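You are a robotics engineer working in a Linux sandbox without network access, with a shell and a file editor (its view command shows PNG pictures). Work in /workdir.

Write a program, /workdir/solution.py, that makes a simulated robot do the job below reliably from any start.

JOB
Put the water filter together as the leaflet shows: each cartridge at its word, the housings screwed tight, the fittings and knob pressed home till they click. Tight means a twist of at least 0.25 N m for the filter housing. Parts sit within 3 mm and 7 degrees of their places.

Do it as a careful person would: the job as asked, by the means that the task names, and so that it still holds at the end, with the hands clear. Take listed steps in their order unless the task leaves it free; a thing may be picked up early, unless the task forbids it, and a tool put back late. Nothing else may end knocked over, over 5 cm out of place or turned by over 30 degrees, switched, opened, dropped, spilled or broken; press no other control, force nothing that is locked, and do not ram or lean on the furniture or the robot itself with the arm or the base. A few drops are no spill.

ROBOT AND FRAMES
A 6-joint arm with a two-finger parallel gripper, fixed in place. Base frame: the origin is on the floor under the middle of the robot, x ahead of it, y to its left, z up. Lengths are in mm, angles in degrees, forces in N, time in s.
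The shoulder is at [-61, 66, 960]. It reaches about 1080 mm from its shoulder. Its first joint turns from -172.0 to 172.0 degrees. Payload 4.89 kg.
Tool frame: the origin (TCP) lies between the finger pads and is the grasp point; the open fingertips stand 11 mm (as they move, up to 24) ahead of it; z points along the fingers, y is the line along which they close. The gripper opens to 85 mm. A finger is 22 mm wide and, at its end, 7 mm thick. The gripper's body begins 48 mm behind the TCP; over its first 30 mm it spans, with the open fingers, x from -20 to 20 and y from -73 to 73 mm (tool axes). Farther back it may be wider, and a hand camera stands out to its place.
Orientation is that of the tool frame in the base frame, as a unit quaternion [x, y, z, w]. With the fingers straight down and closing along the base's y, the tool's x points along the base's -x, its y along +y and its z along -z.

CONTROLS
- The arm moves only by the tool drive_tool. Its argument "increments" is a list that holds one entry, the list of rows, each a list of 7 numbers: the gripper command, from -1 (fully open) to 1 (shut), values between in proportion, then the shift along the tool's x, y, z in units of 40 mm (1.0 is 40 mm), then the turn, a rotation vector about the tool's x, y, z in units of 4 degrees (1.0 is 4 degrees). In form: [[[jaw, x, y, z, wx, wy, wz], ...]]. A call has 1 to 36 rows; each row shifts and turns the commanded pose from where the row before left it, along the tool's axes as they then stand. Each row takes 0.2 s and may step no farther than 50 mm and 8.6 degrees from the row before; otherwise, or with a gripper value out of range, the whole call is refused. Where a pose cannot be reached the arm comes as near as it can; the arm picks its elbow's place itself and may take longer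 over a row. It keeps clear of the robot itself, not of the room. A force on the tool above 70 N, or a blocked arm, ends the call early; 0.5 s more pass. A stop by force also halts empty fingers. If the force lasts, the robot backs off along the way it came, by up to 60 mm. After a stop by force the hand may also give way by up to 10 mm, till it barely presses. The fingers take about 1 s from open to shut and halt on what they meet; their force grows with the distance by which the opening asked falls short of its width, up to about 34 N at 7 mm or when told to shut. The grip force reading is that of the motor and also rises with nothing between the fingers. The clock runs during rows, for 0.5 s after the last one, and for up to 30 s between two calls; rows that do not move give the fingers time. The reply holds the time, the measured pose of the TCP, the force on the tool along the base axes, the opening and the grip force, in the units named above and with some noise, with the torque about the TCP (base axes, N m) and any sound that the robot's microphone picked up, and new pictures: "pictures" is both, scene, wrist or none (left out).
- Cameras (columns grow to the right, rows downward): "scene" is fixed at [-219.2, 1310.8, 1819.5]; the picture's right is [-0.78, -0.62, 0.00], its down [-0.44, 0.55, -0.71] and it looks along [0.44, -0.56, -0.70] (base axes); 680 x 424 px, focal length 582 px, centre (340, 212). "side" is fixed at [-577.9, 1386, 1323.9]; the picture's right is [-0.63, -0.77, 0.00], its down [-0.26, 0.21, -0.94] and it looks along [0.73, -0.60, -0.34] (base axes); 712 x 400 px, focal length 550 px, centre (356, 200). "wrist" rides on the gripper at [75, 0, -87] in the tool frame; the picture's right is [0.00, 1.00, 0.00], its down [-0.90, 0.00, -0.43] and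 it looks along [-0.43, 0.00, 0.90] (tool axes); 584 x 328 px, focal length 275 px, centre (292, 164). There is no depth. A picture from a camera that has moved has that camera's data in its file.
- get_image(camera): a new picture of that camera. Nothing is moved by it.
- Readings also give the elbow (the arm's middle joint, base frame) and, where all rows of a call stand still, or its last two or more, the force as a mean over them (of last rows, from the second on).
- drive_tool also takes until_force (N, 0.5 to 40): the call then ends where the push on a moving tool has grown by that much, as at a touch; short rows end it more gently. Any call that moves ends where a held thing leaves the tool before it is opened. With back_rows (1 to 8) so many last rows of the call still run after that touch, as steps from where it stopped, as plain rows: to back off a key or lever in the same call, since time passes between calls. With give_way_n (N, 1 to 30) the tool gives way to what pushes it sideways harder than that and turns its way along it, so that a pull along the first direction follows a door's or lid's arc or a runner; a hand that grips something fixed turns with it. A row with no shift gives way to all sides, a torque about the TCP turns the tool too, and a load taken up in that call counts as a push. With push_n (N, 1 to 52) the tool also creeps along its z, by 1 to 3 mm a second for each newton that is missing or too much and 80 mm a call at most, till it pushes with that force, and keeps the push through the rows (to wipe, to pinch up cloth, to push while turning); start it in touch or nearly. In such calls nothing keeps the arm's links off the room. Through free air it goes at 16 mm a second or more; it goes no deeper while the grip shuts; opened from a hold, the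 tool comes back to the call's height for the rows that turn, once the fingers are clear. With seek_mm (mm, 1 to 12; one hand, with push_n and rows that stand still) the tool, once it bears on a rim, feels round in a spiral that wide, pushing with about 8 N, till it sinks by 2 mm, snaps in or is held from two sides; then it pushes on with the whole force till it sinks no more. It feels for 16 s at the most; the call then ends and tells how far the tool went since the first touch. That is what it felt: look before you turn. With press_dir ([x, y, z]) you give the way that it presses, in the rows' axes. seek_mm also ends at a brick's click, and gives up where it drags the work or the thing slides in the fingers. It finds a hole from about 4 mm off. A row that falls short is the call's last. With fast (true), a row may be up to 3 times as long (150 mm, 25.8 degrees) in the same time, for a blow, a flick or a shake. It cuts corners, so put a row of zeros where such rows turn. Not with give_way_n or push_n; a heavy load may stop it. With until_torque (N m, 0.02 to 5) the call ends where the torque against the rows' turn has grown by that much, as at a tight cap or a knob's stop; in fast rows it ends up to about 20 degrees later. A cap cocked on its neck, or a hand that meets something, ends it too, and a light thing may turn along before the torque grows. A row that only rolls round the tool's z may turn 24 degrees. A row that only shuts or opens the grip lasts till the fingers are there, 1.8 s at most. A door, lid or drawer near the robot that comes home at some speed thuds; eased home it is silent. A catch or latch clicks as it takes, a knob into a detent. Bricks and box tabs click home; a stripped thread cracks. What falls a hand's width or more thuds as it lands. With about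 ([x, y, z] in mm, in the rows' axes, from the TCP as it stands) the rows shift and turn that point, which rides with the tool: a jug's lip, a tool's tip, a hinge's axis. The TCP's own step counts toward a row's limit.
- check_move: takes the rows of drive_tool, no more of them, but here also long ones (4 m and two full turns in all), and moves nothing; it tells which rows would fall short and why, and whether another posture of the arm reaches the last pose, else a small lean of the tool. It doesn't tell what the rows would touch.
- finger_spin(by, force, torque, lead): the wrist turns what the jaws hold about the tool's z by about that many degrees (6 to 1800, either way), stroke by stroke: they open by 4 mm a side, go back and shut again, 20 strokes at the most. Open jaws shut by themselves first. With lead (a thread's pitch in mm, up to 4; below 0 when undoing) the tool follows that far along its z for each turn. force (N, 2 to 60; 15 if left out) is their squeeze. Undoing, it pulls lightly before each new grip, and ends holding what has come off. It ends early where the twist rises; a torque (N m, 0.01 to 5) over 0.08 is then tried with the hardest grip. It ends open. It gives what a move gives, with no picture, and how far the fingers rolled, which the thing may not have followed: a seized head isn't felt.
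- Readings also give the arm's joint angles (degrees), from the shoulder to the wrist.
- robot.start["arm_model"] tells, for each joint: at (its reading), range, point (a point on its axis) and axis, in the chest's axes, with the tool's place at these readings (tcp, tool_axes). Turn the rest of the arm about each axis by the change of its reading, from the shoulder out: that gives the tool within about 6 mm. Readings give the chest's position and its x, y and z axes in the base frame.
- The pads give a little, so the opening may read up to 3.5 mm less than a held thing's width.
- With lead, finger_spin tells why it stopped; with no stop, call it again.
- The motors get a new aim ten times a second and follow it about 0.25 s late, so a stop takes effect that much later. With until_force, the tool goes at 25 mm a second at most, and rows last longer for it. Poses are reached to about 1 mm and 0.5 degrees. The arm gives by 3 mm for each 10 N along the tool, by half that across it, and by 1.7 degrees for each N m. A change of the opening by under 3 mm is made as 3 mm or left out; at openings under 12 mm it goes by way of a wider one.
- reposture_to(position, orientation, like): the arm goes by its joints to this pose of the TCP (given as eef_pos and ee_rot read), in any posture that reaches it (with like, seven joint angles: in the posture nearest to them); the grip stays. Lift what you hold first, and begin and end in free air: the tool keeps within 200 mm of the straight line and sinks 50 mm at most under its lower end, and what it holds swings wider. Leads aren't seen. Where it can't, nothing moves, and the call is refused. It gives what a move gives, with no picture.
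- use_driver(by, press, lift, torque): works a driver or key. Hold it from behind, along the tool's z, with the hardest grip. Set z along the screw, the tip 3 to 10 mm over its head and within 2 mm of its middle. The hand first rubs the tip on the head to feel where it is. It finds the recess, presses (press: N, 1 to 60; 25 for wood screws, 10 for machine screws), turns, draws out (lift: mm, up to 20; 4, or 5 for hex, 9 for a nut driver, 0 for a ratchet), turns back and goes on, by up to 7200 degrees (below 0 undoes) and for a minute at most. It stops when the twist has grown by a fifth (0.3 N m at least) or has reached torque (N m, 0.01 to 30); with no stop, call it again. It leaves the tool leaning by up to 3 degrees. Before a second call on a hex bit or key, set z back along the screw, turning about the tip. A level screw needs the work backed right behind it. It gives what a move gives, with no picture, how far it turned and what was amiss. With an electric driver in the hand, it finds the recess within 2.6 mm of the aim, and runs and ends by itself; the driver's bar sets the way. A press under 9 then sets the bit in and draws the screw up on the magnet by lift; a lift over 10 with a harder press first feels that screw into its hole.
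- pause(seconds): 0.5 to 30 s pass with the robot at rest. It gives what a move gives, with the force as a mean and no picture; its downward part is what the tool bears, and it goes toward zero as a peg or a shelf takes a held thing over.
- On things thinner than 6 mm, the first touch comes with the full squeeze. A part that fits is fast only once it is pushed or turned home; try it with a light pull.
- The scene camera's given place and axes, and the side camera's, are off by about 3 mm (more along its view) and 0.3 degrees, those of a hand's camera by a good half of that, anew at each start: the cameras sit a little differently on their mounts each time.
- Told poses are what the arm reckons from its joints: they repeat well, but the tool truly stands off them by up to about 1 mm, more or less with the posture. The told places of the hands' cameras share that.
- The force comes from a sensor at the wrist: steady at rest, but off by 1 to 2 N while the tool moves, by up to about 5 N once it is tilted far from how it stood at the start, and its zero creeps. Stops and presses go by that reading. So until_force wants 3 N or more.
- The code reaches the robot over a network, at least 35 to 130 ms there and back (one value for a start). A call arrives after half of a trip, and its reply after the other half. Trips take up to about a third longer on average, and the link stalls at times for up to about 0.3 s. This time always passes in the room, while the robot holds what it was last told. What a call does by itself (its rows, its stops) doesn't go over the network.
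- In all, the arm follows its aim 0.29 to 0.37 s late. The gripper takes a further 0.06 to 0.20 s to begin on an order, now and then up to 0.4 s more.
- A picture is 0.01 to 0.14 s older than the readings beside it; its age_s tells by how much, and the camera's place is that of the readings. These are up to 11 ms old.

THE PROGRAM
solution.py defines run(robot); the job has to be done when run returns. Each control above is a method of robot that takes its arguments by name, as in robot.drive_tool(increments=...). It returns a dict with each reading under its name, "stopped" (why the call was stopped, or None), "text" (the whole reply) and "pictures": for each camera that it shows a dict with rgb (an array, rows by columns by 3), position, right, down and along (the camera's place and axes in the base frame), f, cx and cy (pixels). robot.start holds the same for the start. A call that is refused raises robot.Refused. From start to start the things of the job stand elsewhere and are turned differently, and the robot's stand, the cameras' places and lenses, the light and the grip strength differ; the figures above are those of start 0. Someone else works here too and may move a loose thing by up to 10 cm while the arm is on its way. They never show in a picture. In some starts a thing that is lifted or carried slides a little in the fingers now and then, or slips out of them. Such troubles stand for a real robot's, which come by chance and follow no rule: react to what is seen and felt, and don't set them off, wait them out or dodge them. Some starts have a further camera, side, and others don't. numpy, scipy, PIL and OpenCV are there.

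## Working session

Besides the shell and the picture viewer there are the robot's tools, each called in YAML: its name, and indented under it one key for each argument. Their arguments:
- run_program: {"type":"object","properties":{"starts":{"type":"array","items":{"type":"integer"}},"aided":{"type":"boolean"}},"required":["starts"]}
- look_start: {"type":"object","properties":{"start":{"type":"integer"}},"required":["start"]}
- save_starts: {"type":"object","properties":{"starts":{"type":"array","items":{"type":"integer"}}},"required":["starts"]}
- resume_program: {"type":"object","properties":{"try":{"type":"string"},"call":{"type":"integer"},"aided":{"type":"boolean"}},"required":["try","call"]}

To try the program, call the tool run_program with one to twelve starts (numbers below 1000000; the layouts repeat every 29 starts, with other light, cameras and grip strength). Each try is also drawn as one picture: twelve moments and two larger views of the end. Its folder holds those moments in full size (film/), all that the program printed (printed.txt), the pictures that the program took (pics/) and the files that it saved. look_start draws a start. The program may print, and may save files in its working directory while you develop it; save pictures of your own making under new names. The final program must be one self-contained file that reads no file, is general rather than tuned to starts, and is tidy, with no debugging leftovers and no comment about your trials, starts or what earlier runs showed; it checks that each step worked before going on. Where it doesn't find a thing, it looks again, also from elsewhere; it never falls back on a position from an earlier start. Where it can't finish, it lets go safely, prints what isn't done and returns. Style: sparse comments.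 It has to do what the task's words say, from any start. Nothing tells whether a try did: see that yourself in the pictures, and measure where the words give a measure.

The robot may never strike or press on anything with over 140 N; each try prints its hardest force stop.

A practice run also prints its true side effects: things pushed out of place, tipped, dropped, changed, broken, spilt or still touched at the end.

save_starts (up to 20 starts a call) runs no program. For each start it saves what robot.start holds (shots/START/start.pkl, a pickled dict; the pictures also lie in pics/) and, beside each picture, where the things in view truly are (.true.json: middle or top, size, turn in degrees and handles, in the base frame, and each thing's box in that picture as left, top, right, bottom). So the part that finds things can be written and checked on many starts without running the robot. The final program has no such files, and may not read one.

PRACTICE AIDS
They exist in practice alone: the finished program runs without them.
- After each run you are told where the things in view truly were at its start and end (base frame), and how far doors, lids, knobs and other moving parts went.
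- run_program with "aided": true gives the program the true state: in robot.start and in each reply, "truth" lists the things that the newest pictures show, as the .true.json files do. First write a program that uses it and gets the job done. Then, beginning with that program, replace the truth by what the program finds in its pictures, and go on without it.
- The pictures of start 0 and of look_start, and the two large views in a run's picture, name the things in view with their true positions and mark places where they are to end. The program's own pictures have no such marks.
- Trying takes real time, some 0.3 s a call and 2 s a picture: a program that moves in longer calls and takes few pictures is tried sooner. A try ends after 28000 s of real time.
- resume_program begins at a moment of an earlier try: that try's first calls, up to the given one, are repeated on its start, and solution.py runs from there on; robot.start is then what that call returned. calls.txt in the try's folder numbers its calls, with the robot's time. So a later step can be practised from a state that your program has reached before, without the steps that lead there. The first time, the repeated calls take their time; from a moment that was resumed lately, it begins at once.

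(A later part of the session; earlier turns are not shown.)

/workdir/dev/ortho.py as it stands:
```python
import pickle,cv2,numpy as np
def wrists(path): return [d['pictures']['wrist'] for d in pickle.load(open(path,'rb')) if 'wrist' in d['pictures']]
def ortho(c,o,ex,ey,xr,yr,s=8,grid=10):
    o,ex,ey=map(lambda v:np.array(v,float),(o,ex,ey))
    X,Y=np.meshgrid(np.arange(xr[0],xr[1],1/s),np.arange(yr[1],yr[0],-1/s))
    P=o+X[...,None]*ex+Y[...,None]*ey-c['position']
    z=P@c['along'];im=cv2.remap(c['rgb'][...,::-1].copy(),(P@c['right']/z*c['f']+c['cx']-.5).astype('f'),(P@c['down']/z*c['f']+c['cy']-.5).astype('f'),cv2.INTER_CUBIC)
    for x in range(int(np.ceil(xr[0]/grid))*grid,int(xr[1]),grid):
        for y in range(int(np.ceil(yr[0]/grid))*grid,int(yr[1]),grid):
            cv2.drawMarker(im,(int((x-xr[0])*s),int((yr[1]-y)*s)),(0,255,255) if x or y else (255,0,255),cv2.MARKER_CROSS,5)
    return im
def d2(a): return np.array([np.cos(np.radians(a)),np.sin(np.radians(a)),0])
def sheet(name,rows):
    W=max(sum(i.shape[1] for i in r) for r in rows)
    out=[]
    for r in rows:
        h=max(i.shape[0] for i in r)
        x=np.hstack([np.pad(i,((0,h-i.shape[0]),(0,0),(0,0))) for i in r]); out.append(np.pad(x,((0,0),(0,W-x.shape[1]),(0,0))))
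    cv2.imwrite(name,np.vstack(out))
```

View /workdir/dev/m1.png

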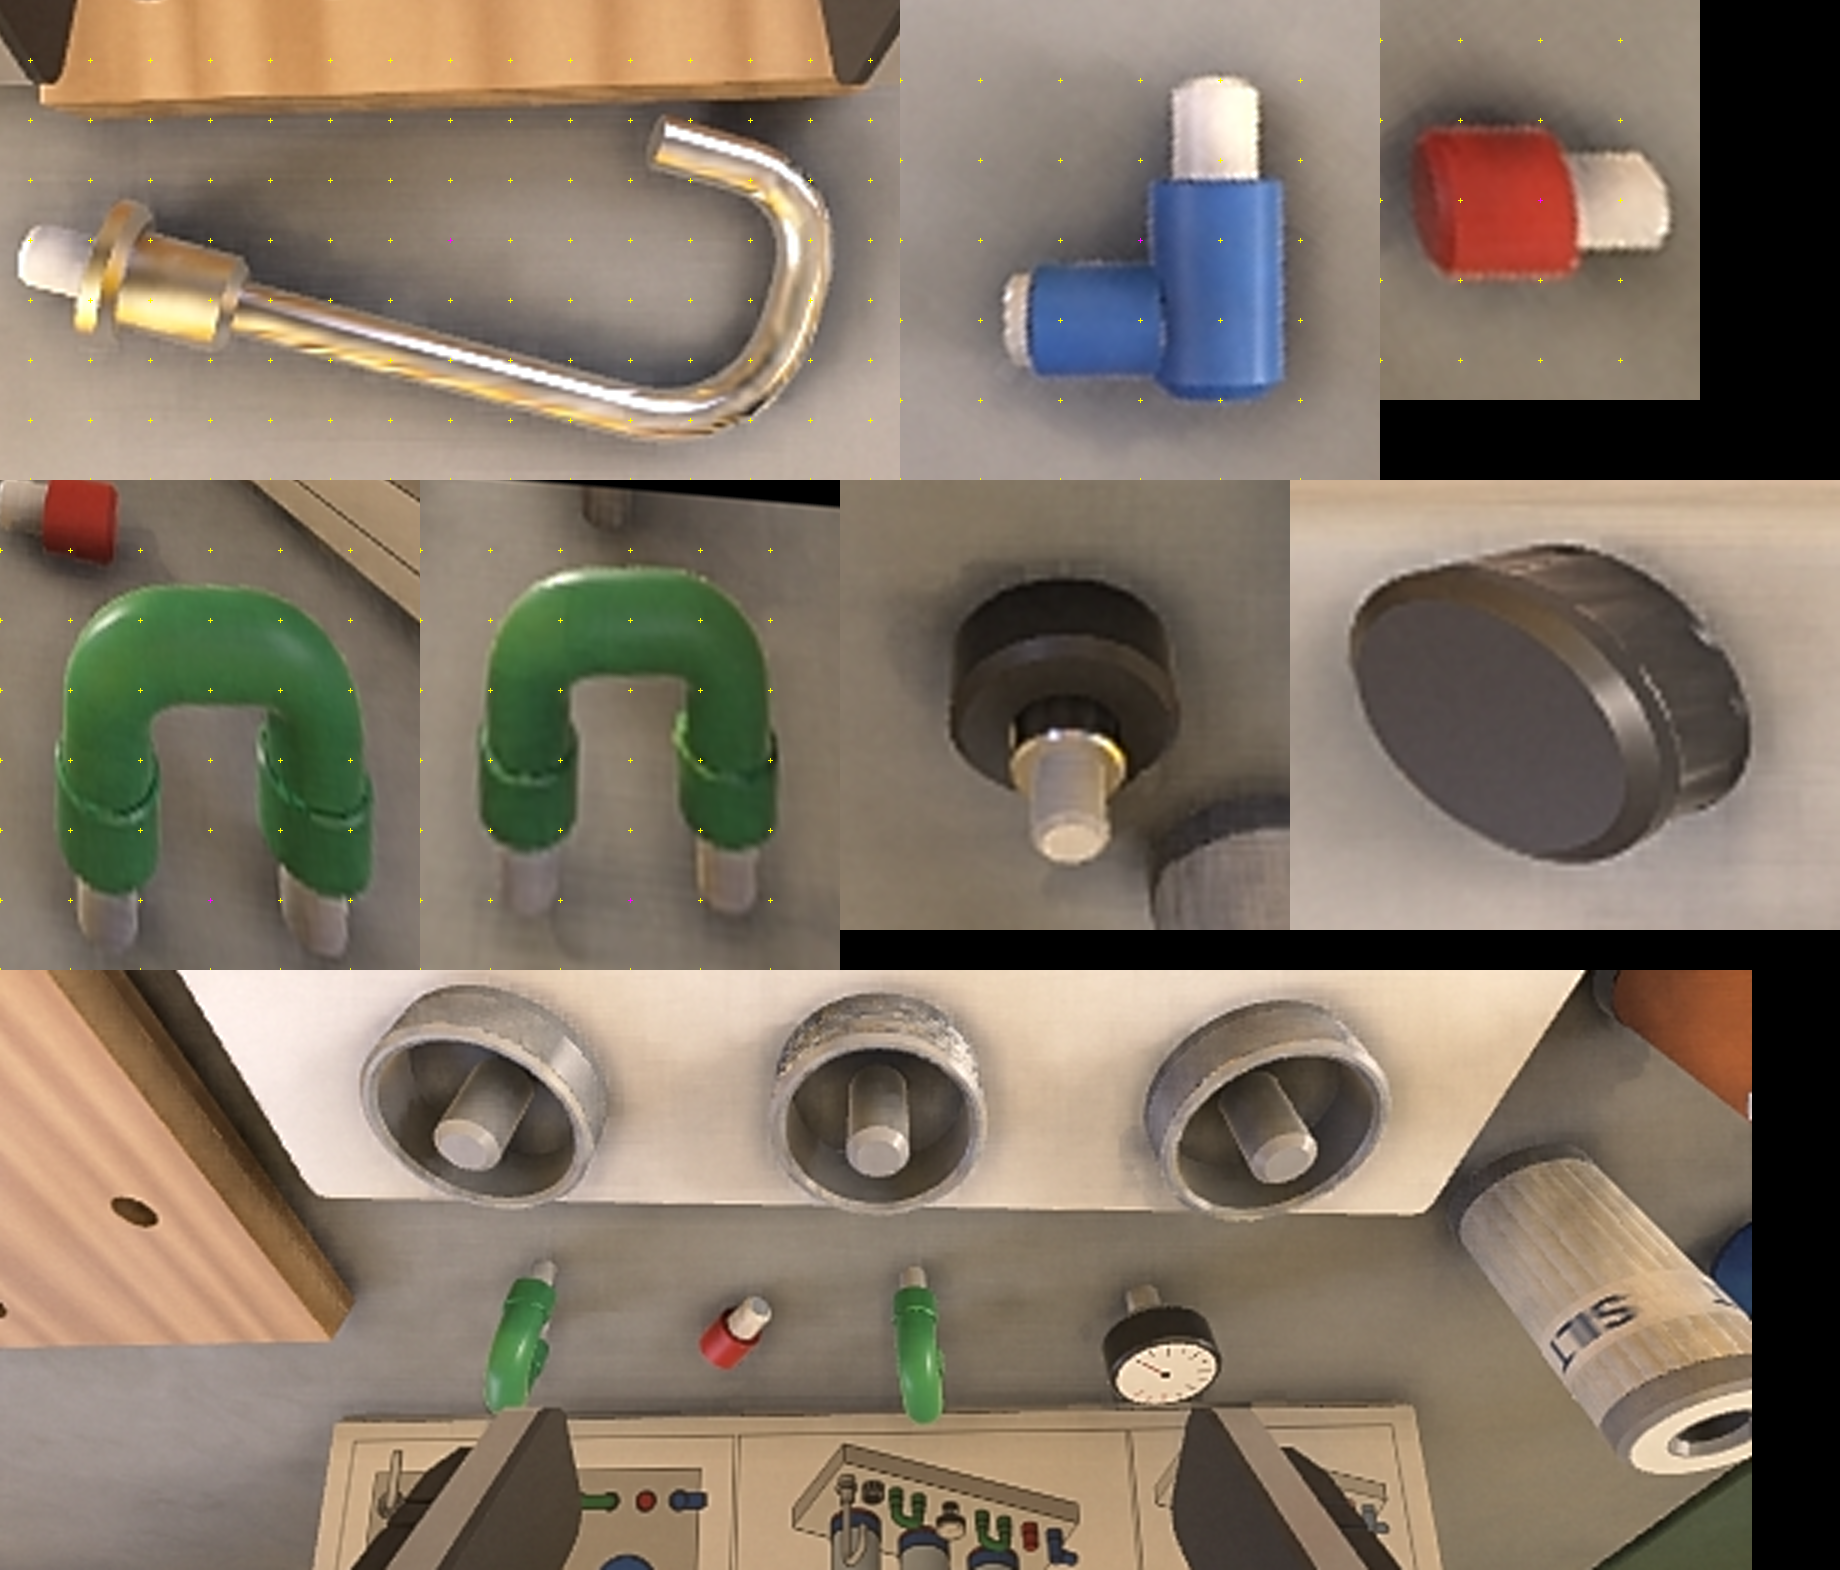

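View /workdir/dev/m2.png

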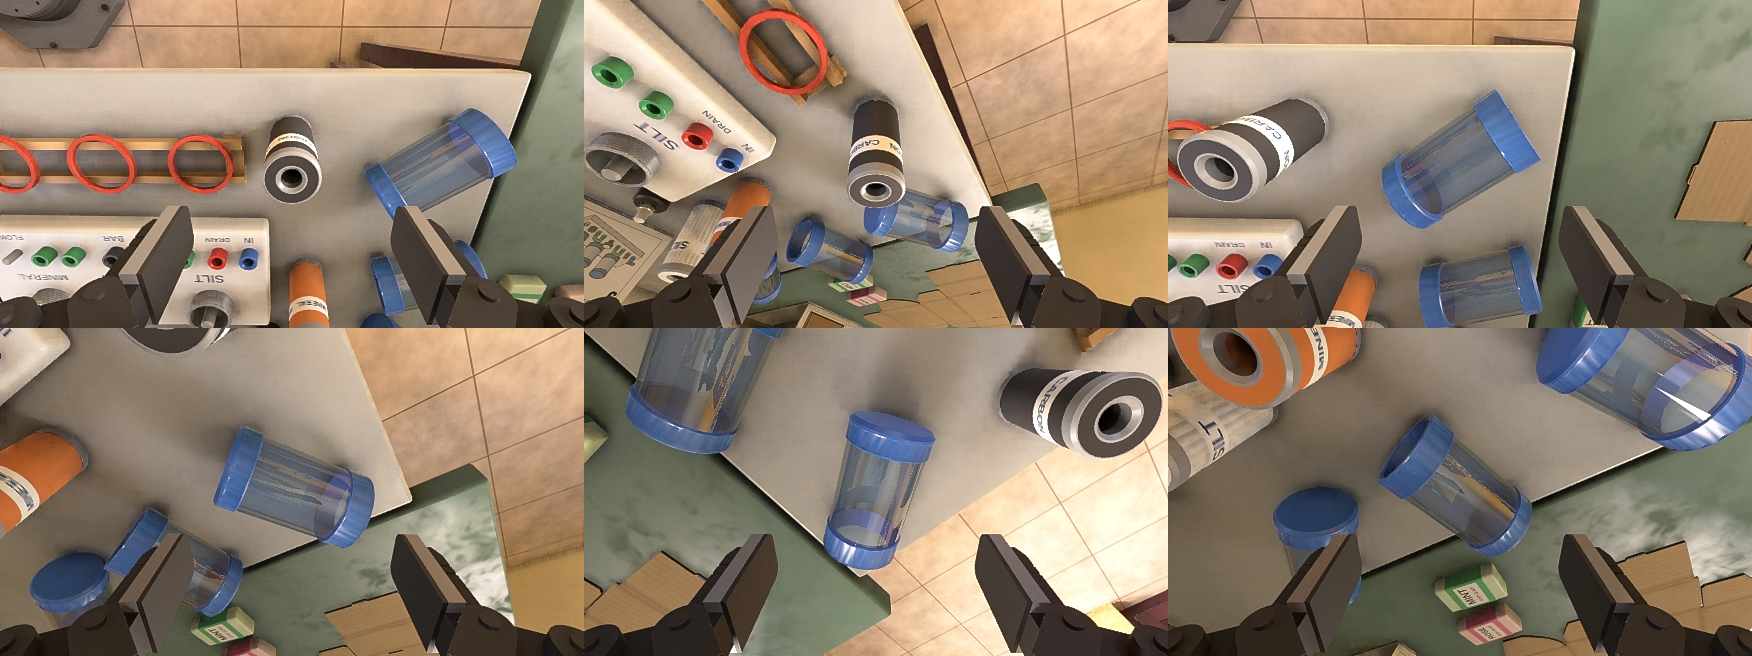

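```bash
mkdir -p /workdir/src; cd /workdir; cat > src/a_geom.py <<'E'
import itertools

import cv2
import numpy as np
from scipy import ndimage
from scipy.spatial.transform import Rotation

X, Y, Z = np.eye(3)


# ---------------------------------------------------------------- geometry

def unit(v):
    v = np.asarray(v, float)
    return v / np.maximum(np.linalg.norm(v, axis=-1, keepdims=True), 1e-9)


def turn(axis, degrees):
    return Rotation.from_rotvec(np.multiply.outer(np.radians(degrees), axis)).as_matrix()


def frame(rot=np.eye(3), pos=(0, 0, 0)):
    shape = np.broadcast_shapes(np.shape(rot)[:-2], np.shape(pos)[:-1])
    T = np.zeros(shape + (4, 4))
    T[..., :3, :3], T[..., :3, 3], T[..., 3, 3] = rot, pos, 1
    return T


def shift(*pos):
    return frame(pos=np.ravel(pos))


def spin(degrees):
    return frame(turn(Z, degrees))


def inv(T):
    return np.linalg.inv(T)


def apply(T, points):
    points = np.asarray(points, float)
    if points.ndim == 1:
        return T[..., :3, :3] @ points + T[..., :3, 3]
    return points @ np.swapaxes(T[..., :3, :3], -1, -2) + T[..., None, :3, 3]


def angle(a, b):
    return np.degrees(np.arccos(np.clip(np.sum(unit(a) * unit(b), -1), -1, 1)))


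def heading(v):
    return np.degrees(np.arctan2(v[..., 1], v[..., 0]))


def wrap(degrees):
    return (degrees + 180) % 360 - 180


def nudge(T, step, pivot):
    """T shifted by step[:3] and turned by step[3:] (radians) about pivot."""
    R = Rotation.from_rotvec(step[3:]).as_matrix()
    return frame(R, pivot + step[:3] - R @ pivot) @ T


def swing(a, b):
    """The smallest rotation that takes direction a to direction b."""
    return turn(unit(np.cross(a, b)), angle(a, b))


def across(axis):
    u = unit(np.cross(axis, X if abs(axis[0]) < .8 else Y))
    return u, np.cross(axis, u)


# ---------------------------------------------------------------- solid models

TONES = ['none', 'hand', 'red', 'green', 'blue', 'orange', 'wood', 'white', 'black',
         'grey', 'metal', 'glass', 'paper', 'hole']
TONE = {name: i for i, name in enumerate(TONES)}


def rod(a, b, r, tone, bore=0, ends=True):
    return [('rod', np.array(a, float), np.array(b, float), r, bore, TONE[tone], ends)]


def post(z0, z1, r, tone, bore=0, at=(0, 0)):
    return rod((*at, z0), (*at, z1), r, tone, bore)


def pipe(path, r, tone):
    path = np.array(path, float)
    return [p for a, b in zip(path, path[1:])
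            for p in rod(a - .1 * r * unit(b - a), b + .1 * r * unit(b - a), r, tone, ends=False)]


def bend(x, z, r, start, stop, n=4):
    a = np.radians(np.linspace(start, stop, n + 1))
    return [(x + r * np.cos(t), 0, z + r * np.sin(t)) for t in a]


def box(low, high, tone, T=np.eye(4), edges=True):
    low, high = np.array(low, float), np.array(high, float)
    return [('box', T @ shift((low + high) / 2), np.abs(high - low) / 2, TONE[tone], edges)]


class Solid:
    """A union of rods and boxes, with its possible outline and points on its surface."""

    def __init__(self, pieces, pitch=2.5):
        self.pieces, self.pitch = pieces, pitch
        rods = [p[1:] for p in pieces if p[0] == 'rod']
        boxes = [p[1:] for p in pieces if p[0] == 'box']
        self.a, self.b = (np.array([r[i] for r in rods]).reshape(-1, 3) for i in (0, 1))
        self.r, self.bore = (np.array([r[i] for r in rods], float) for i in (2, 3))
        self.length = np.linalg.norm(self.b - self.a, axis=1)
        self.axis = unit(self.b - self.a)
        self.to_box = inv(np.array([b[0] for b in boxes]).reshape(-1, 4, 4))
        self.half = np.array([b[1] for b in boxes]).reshape(-1, 3)
        self.tone = np.array([r[4] for r in rods] + [b[2] for b in boxes] + [0])
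        lines = []
        for k, (a, b, r, bore, _, ends) in enumerate(rods):
            u, v = across(self.axis[k])
            n = int(self.length[k] / pitch) + 1
            for side, t in itertools.product((-r, r), (np.arange(n) + .5) / n):
                lines.append((*(a + t * (b - a)), *self.axis[k], side, k))
            for end, radius in itertools.product((a, b) if ends else (), (r, bore) if bore else (r,)):
                for t in np.linspace(0, 2 * np.pi, int(2 * np.pi * radius / pitch) + 4, endpoint=False):
                    lines.append((*(end + radius * (u * np.cos(t) + v * np.sin(t))),
                                  *(v * np.cos(t) - u * np.sin(t)), 0, k))
        for k, (T, half, _, edges) in enumerate(boxes):
            for i, s, t in itertools.product(range(3) if edges else (), (-1, 1), (-1, 1)):
                n = int(half[i] / pitch / 1.5) + 1
                for w in (np.arange(n) + .5) / n * 2 - 1:
                    lines.append((*apply(T, np.roll([w, s, t], i) * half), *T[:3, i], 0, len(rods) + k))
        lines = np.array(lines).reshape(-1, 8)
        self.spots, self.runs, self.limb = lines[:, :3], lines[:, 3:6], lines[:, 6]
        self.owner = lines[:, 7].astype(int)
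        self.skins = {}

    def outline(self, eye):
        """Points that may lie on an outline as seen from eye."""
        ray = self.spots - eye
        ray -= self.runs * np.sum(ray * self.runs, 1, keepdims=True)
        sine = np.clip(np.abs(self.limb) / np.maximum(np.linalg.norm(ray, axis=1), 1e-6), 0, 1)
        ray = unit(ray)
        return (self.spots + np.cross(self.runs, ray) * (self.limb * np.sqrt(1 - sine ** 2))[:, None]
                - ray * (np.abs(self.limb) * sine)[:, None])

    def cast(self, eye, rays):
        """For each unit ray from eye: how far it goes and which piece it hits (-1 for none)."""
        hits = []
        with np.errstate(all='ignore'):
            if len(self.r):
                o = eye - self.a
                oz, dz = np.sum(o * self.axis, 1), rays @ self.axis.T + 1e-9
                qa, qb, qc = np.maximum(1 - dz ** 2, 1e-9), rays @ o.T - oz * dz, np.sum(o * o, 1) - oz ** 2
                outer = np.sqrt(qb ** 2 - qa * (qc - self.r ** 2))
                inner = np.sqrt(qb ** 2 - qa * (qc - self.bore ** 2))
                s0, s1 = -oz / dz, (self.length - oz) / dz
                near = np.maximum((-qb - outer) / qa, np.minimum(s0, s1))
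                far = np.minimum((-qb + outer) / qa, np.maximum(s0, s1))
                hollow = ((-qb - inner) / qa < near) & (near < (-qb + inner) / qa)
                near = np.where(hollow, (-qb + inner) / qa, near)
                hits.append(np.where((near < far) & (near > 0), near, np.inf))
            if len(self.half):
                o = apply(self.to_box, eye)
                d = np.einsum('kij,nj->nki', self.to_box[:, :3, :3], rays) + 1e-12
                s0, s1 = (-self.half - o) / d, (self.half - o) / d
                near, far = np.minimum(s0, s1).max(2), np.maximum(s0, s1).min(2)
                hits.append(np.where((near < far) & (near > 0), near, np.inf))
        hits = np.hstack(hits)
        depth = hits.min(1)
        return depth, np.where(np.isfinite(depth), hits.argmin(1), -1)

    def distance(self, points):
        """Signed distance of points from the solid; bores count as filled."""
        out = []
        if len(self.r):
            d = points[..., None, :] - self.a
            along = np.sum(d * self.axis, -1)
            side = np.sqrt(np.maximum(np.sum(d * d, -1) - along ** 2, 0)) - self.r
            out.append(np.stack([side, np.abs(along - self.length / 2) - self.length / 2, side * 0 - 1e3], -1))
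        if len(self.half):
            local = np.einsum('kij,...j->...ki', self.to_box[:, :3, :3], points) + self.to_box[:, :3, 3]
            out.append(np.abs(local) - self.half)
        q = np.concatenate(out, -2)
        return (np.linalg.norm(np.maximum(q, 0), axis=-1) + np.minimum(q.max(-1), 0)).min(-1)

    def skin(self, gap):
        """Points on the surface, about gap apart."""
        if gap not in self.skins:
            def steps(a, b):
                return np.linspace(a, b, int(np.ceil(abs(b - a) / gap)) + 1)
            points = []
            for a, axis, length, r, bore in zip(self.a, self.axis, self.length, self.r, self.bore):
                u, v = across(axis)
                rings = [(z, r) for z in steps(0, length)]
                rings += [(z, s) for z in (0, length) for s in steps(bore, r)[:-1]]
                for z, s in rings:
                    t = np.linspace(0, 2 * np.pi, 4 * int(np.pi * s / gap / 2 + 1), endpoint=False)[:, None]
                    points.append(a + z * axis + s * (u * np.cos(t) + v * np.sin(t)))
            for T, half in zip(inv(self.to_box), self.half):
                for i in range(3):
                    sides = [(-h, h) if i == j else steps(-h, h) for j, h in enumerate(half)]
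                    points.append(apply(T, np.stack(np.meshgrid(*sides), -1).reshape(-1, 3)))
            self.skins[gap] = np.unique(np.vstack(points).round(2), axis=0)
        return self.skins[gap]
E
cat > dev/grip_overlay.py <<'E'
exec(open('src/a_geom.py').read())
import pickle
from ortho import sheet
L=pickle.load(open('runs/005_start0/log.pkl','rb'))
rows=[[],[]]
for k,i in enumerate((43,47,49,51,53)):
    d=L[i]; c=d['pictures']['scene']; T=frame(Rotation.from_quat(d['ee_rot']).as_matrix(),d['eef_pos'])
    from ortho import ortho
    ex=T[:3,0] if k<2 else T[:3,1]
    rows[0].append(ortho(c,T[:3,3],ex,-T[:3,2],(-110,110),(-50,200),2,20))
    c=L[i+1]['pictures']['side']
    rows[1].append(ortho(c,T[:3,3],ex,-T[:3,2],(-110,110),(-50,100),2,20))
sheet('dev/m1.png',[r[:4] for r in rows]+[[rows[0][4],rows[1][4]]+[cv2.resize(L[i]['pictures']['wrist']['rgb'][...,::-1],None,fx=.75,fy=.75) for i in (45,47)]])
E
PYTHONPATH=dev python3 dev/grip_overlay.py
```

```text
Traceback (most recent call last):
  File "/workdir/dev/grip_overlay.py", line 1, in <module>
    exec(open('src/a_geom.py').read())
    ~~~~^^^^^^^^^^^^^^^^^^^^^^^^^^^^^^
  File "<string>", line 3, in <module>
ModuleNotFoundError: No module named 'cv2'
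```

View /workdir/dev/m1.png

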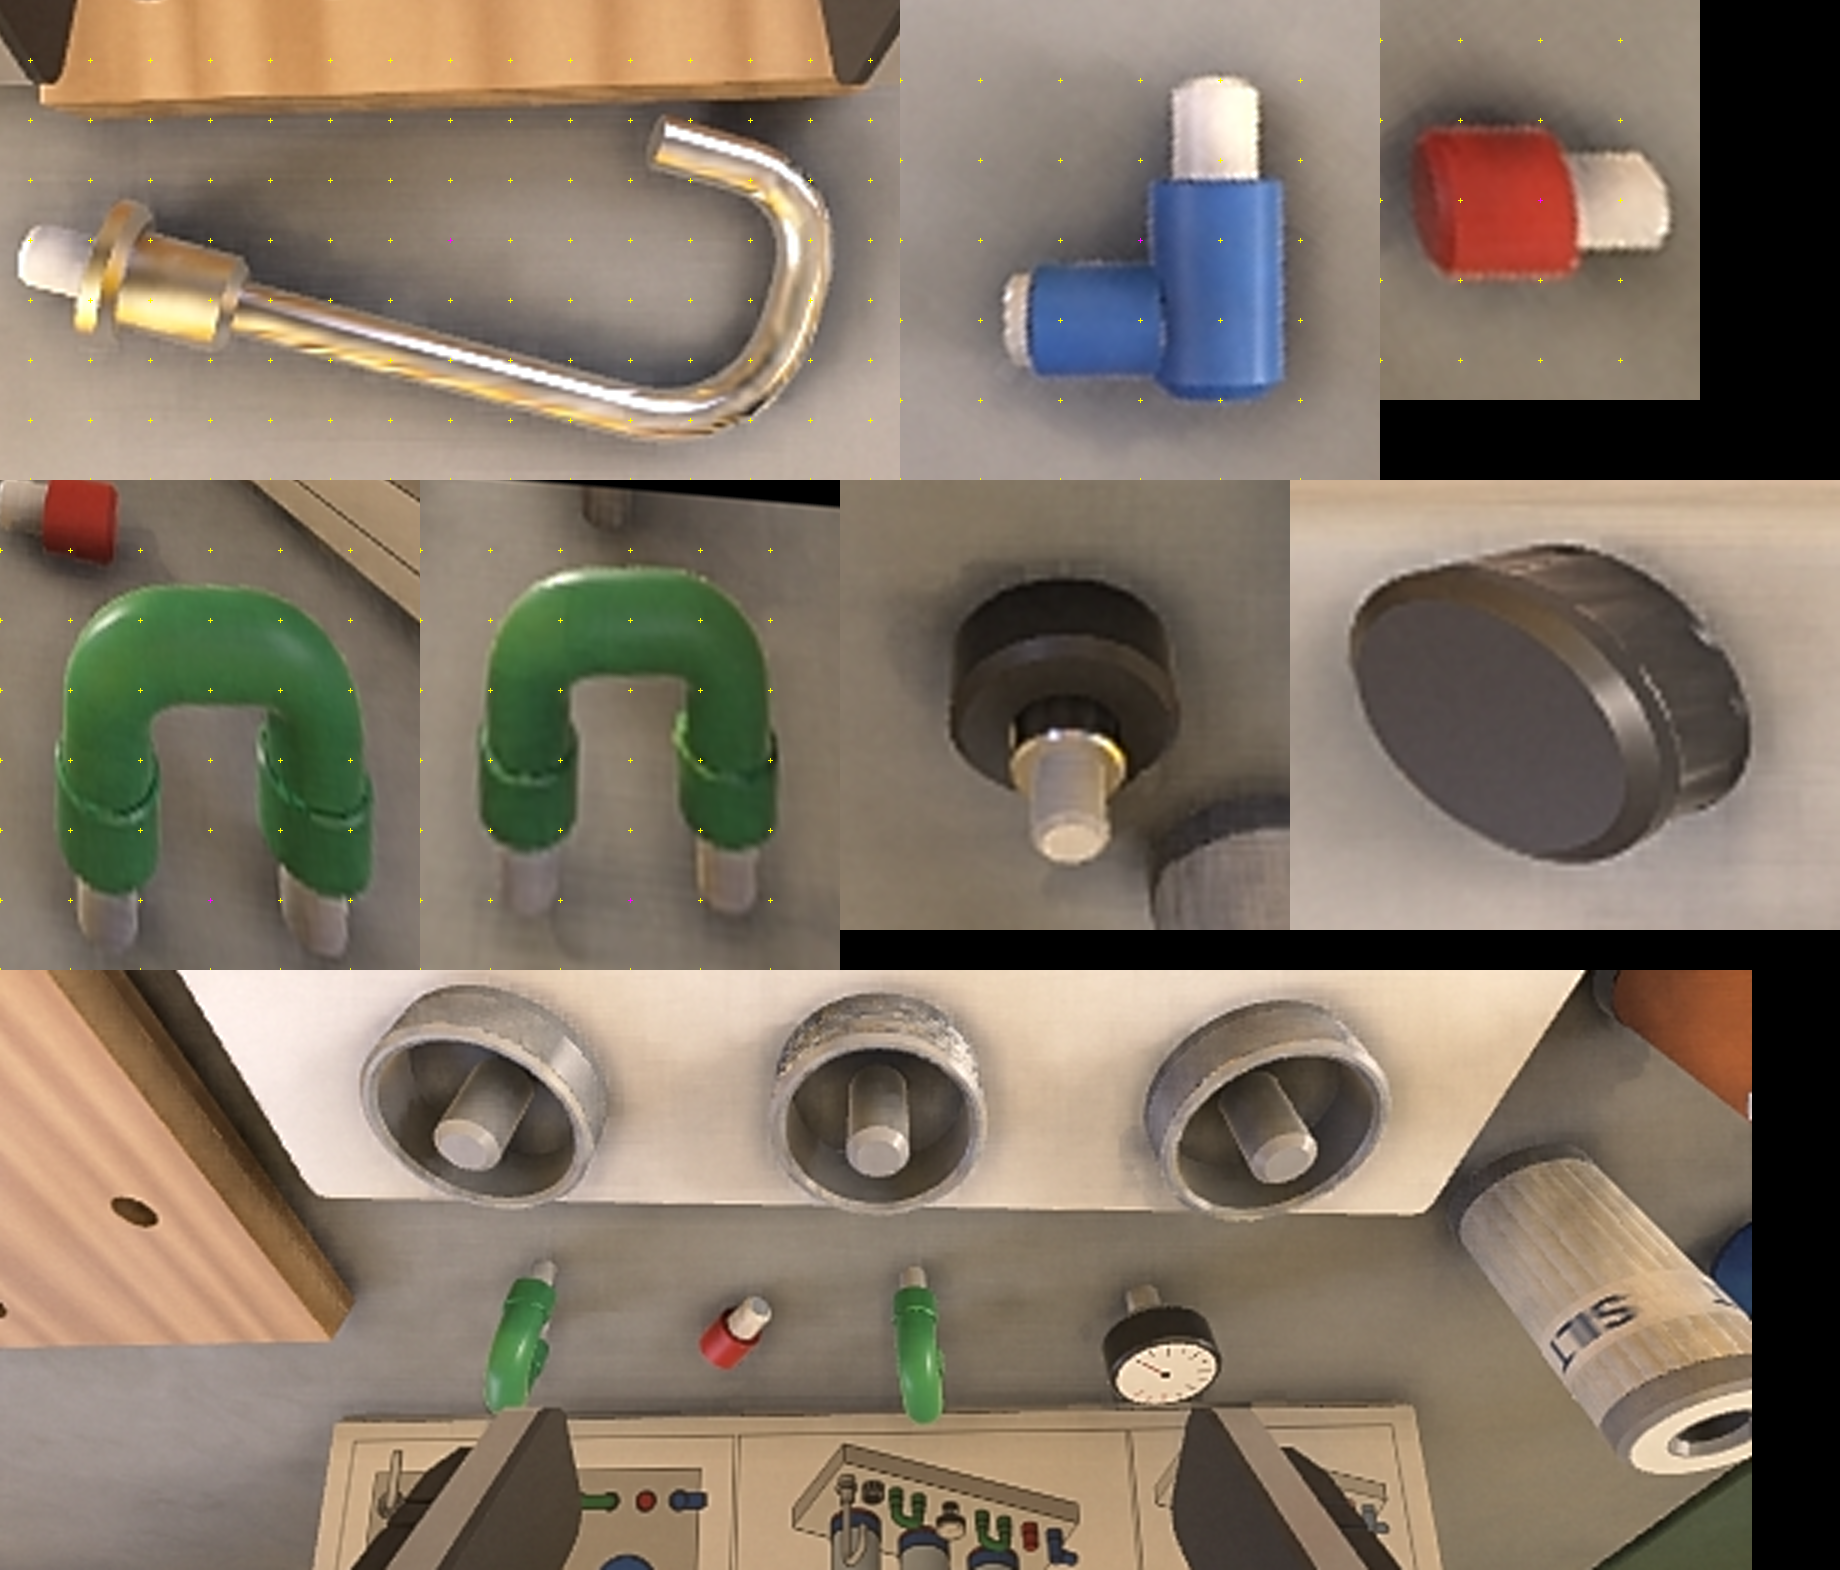

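```bash
cd /workdir; python3 dev/grip_overlay.py; python3 -c "import cv2,numpy,scipy;print(cv2.__version__,numpy.__version__,scipy.__version__)"
```

```text
4.12.0 2.3.5 1.16.1
```

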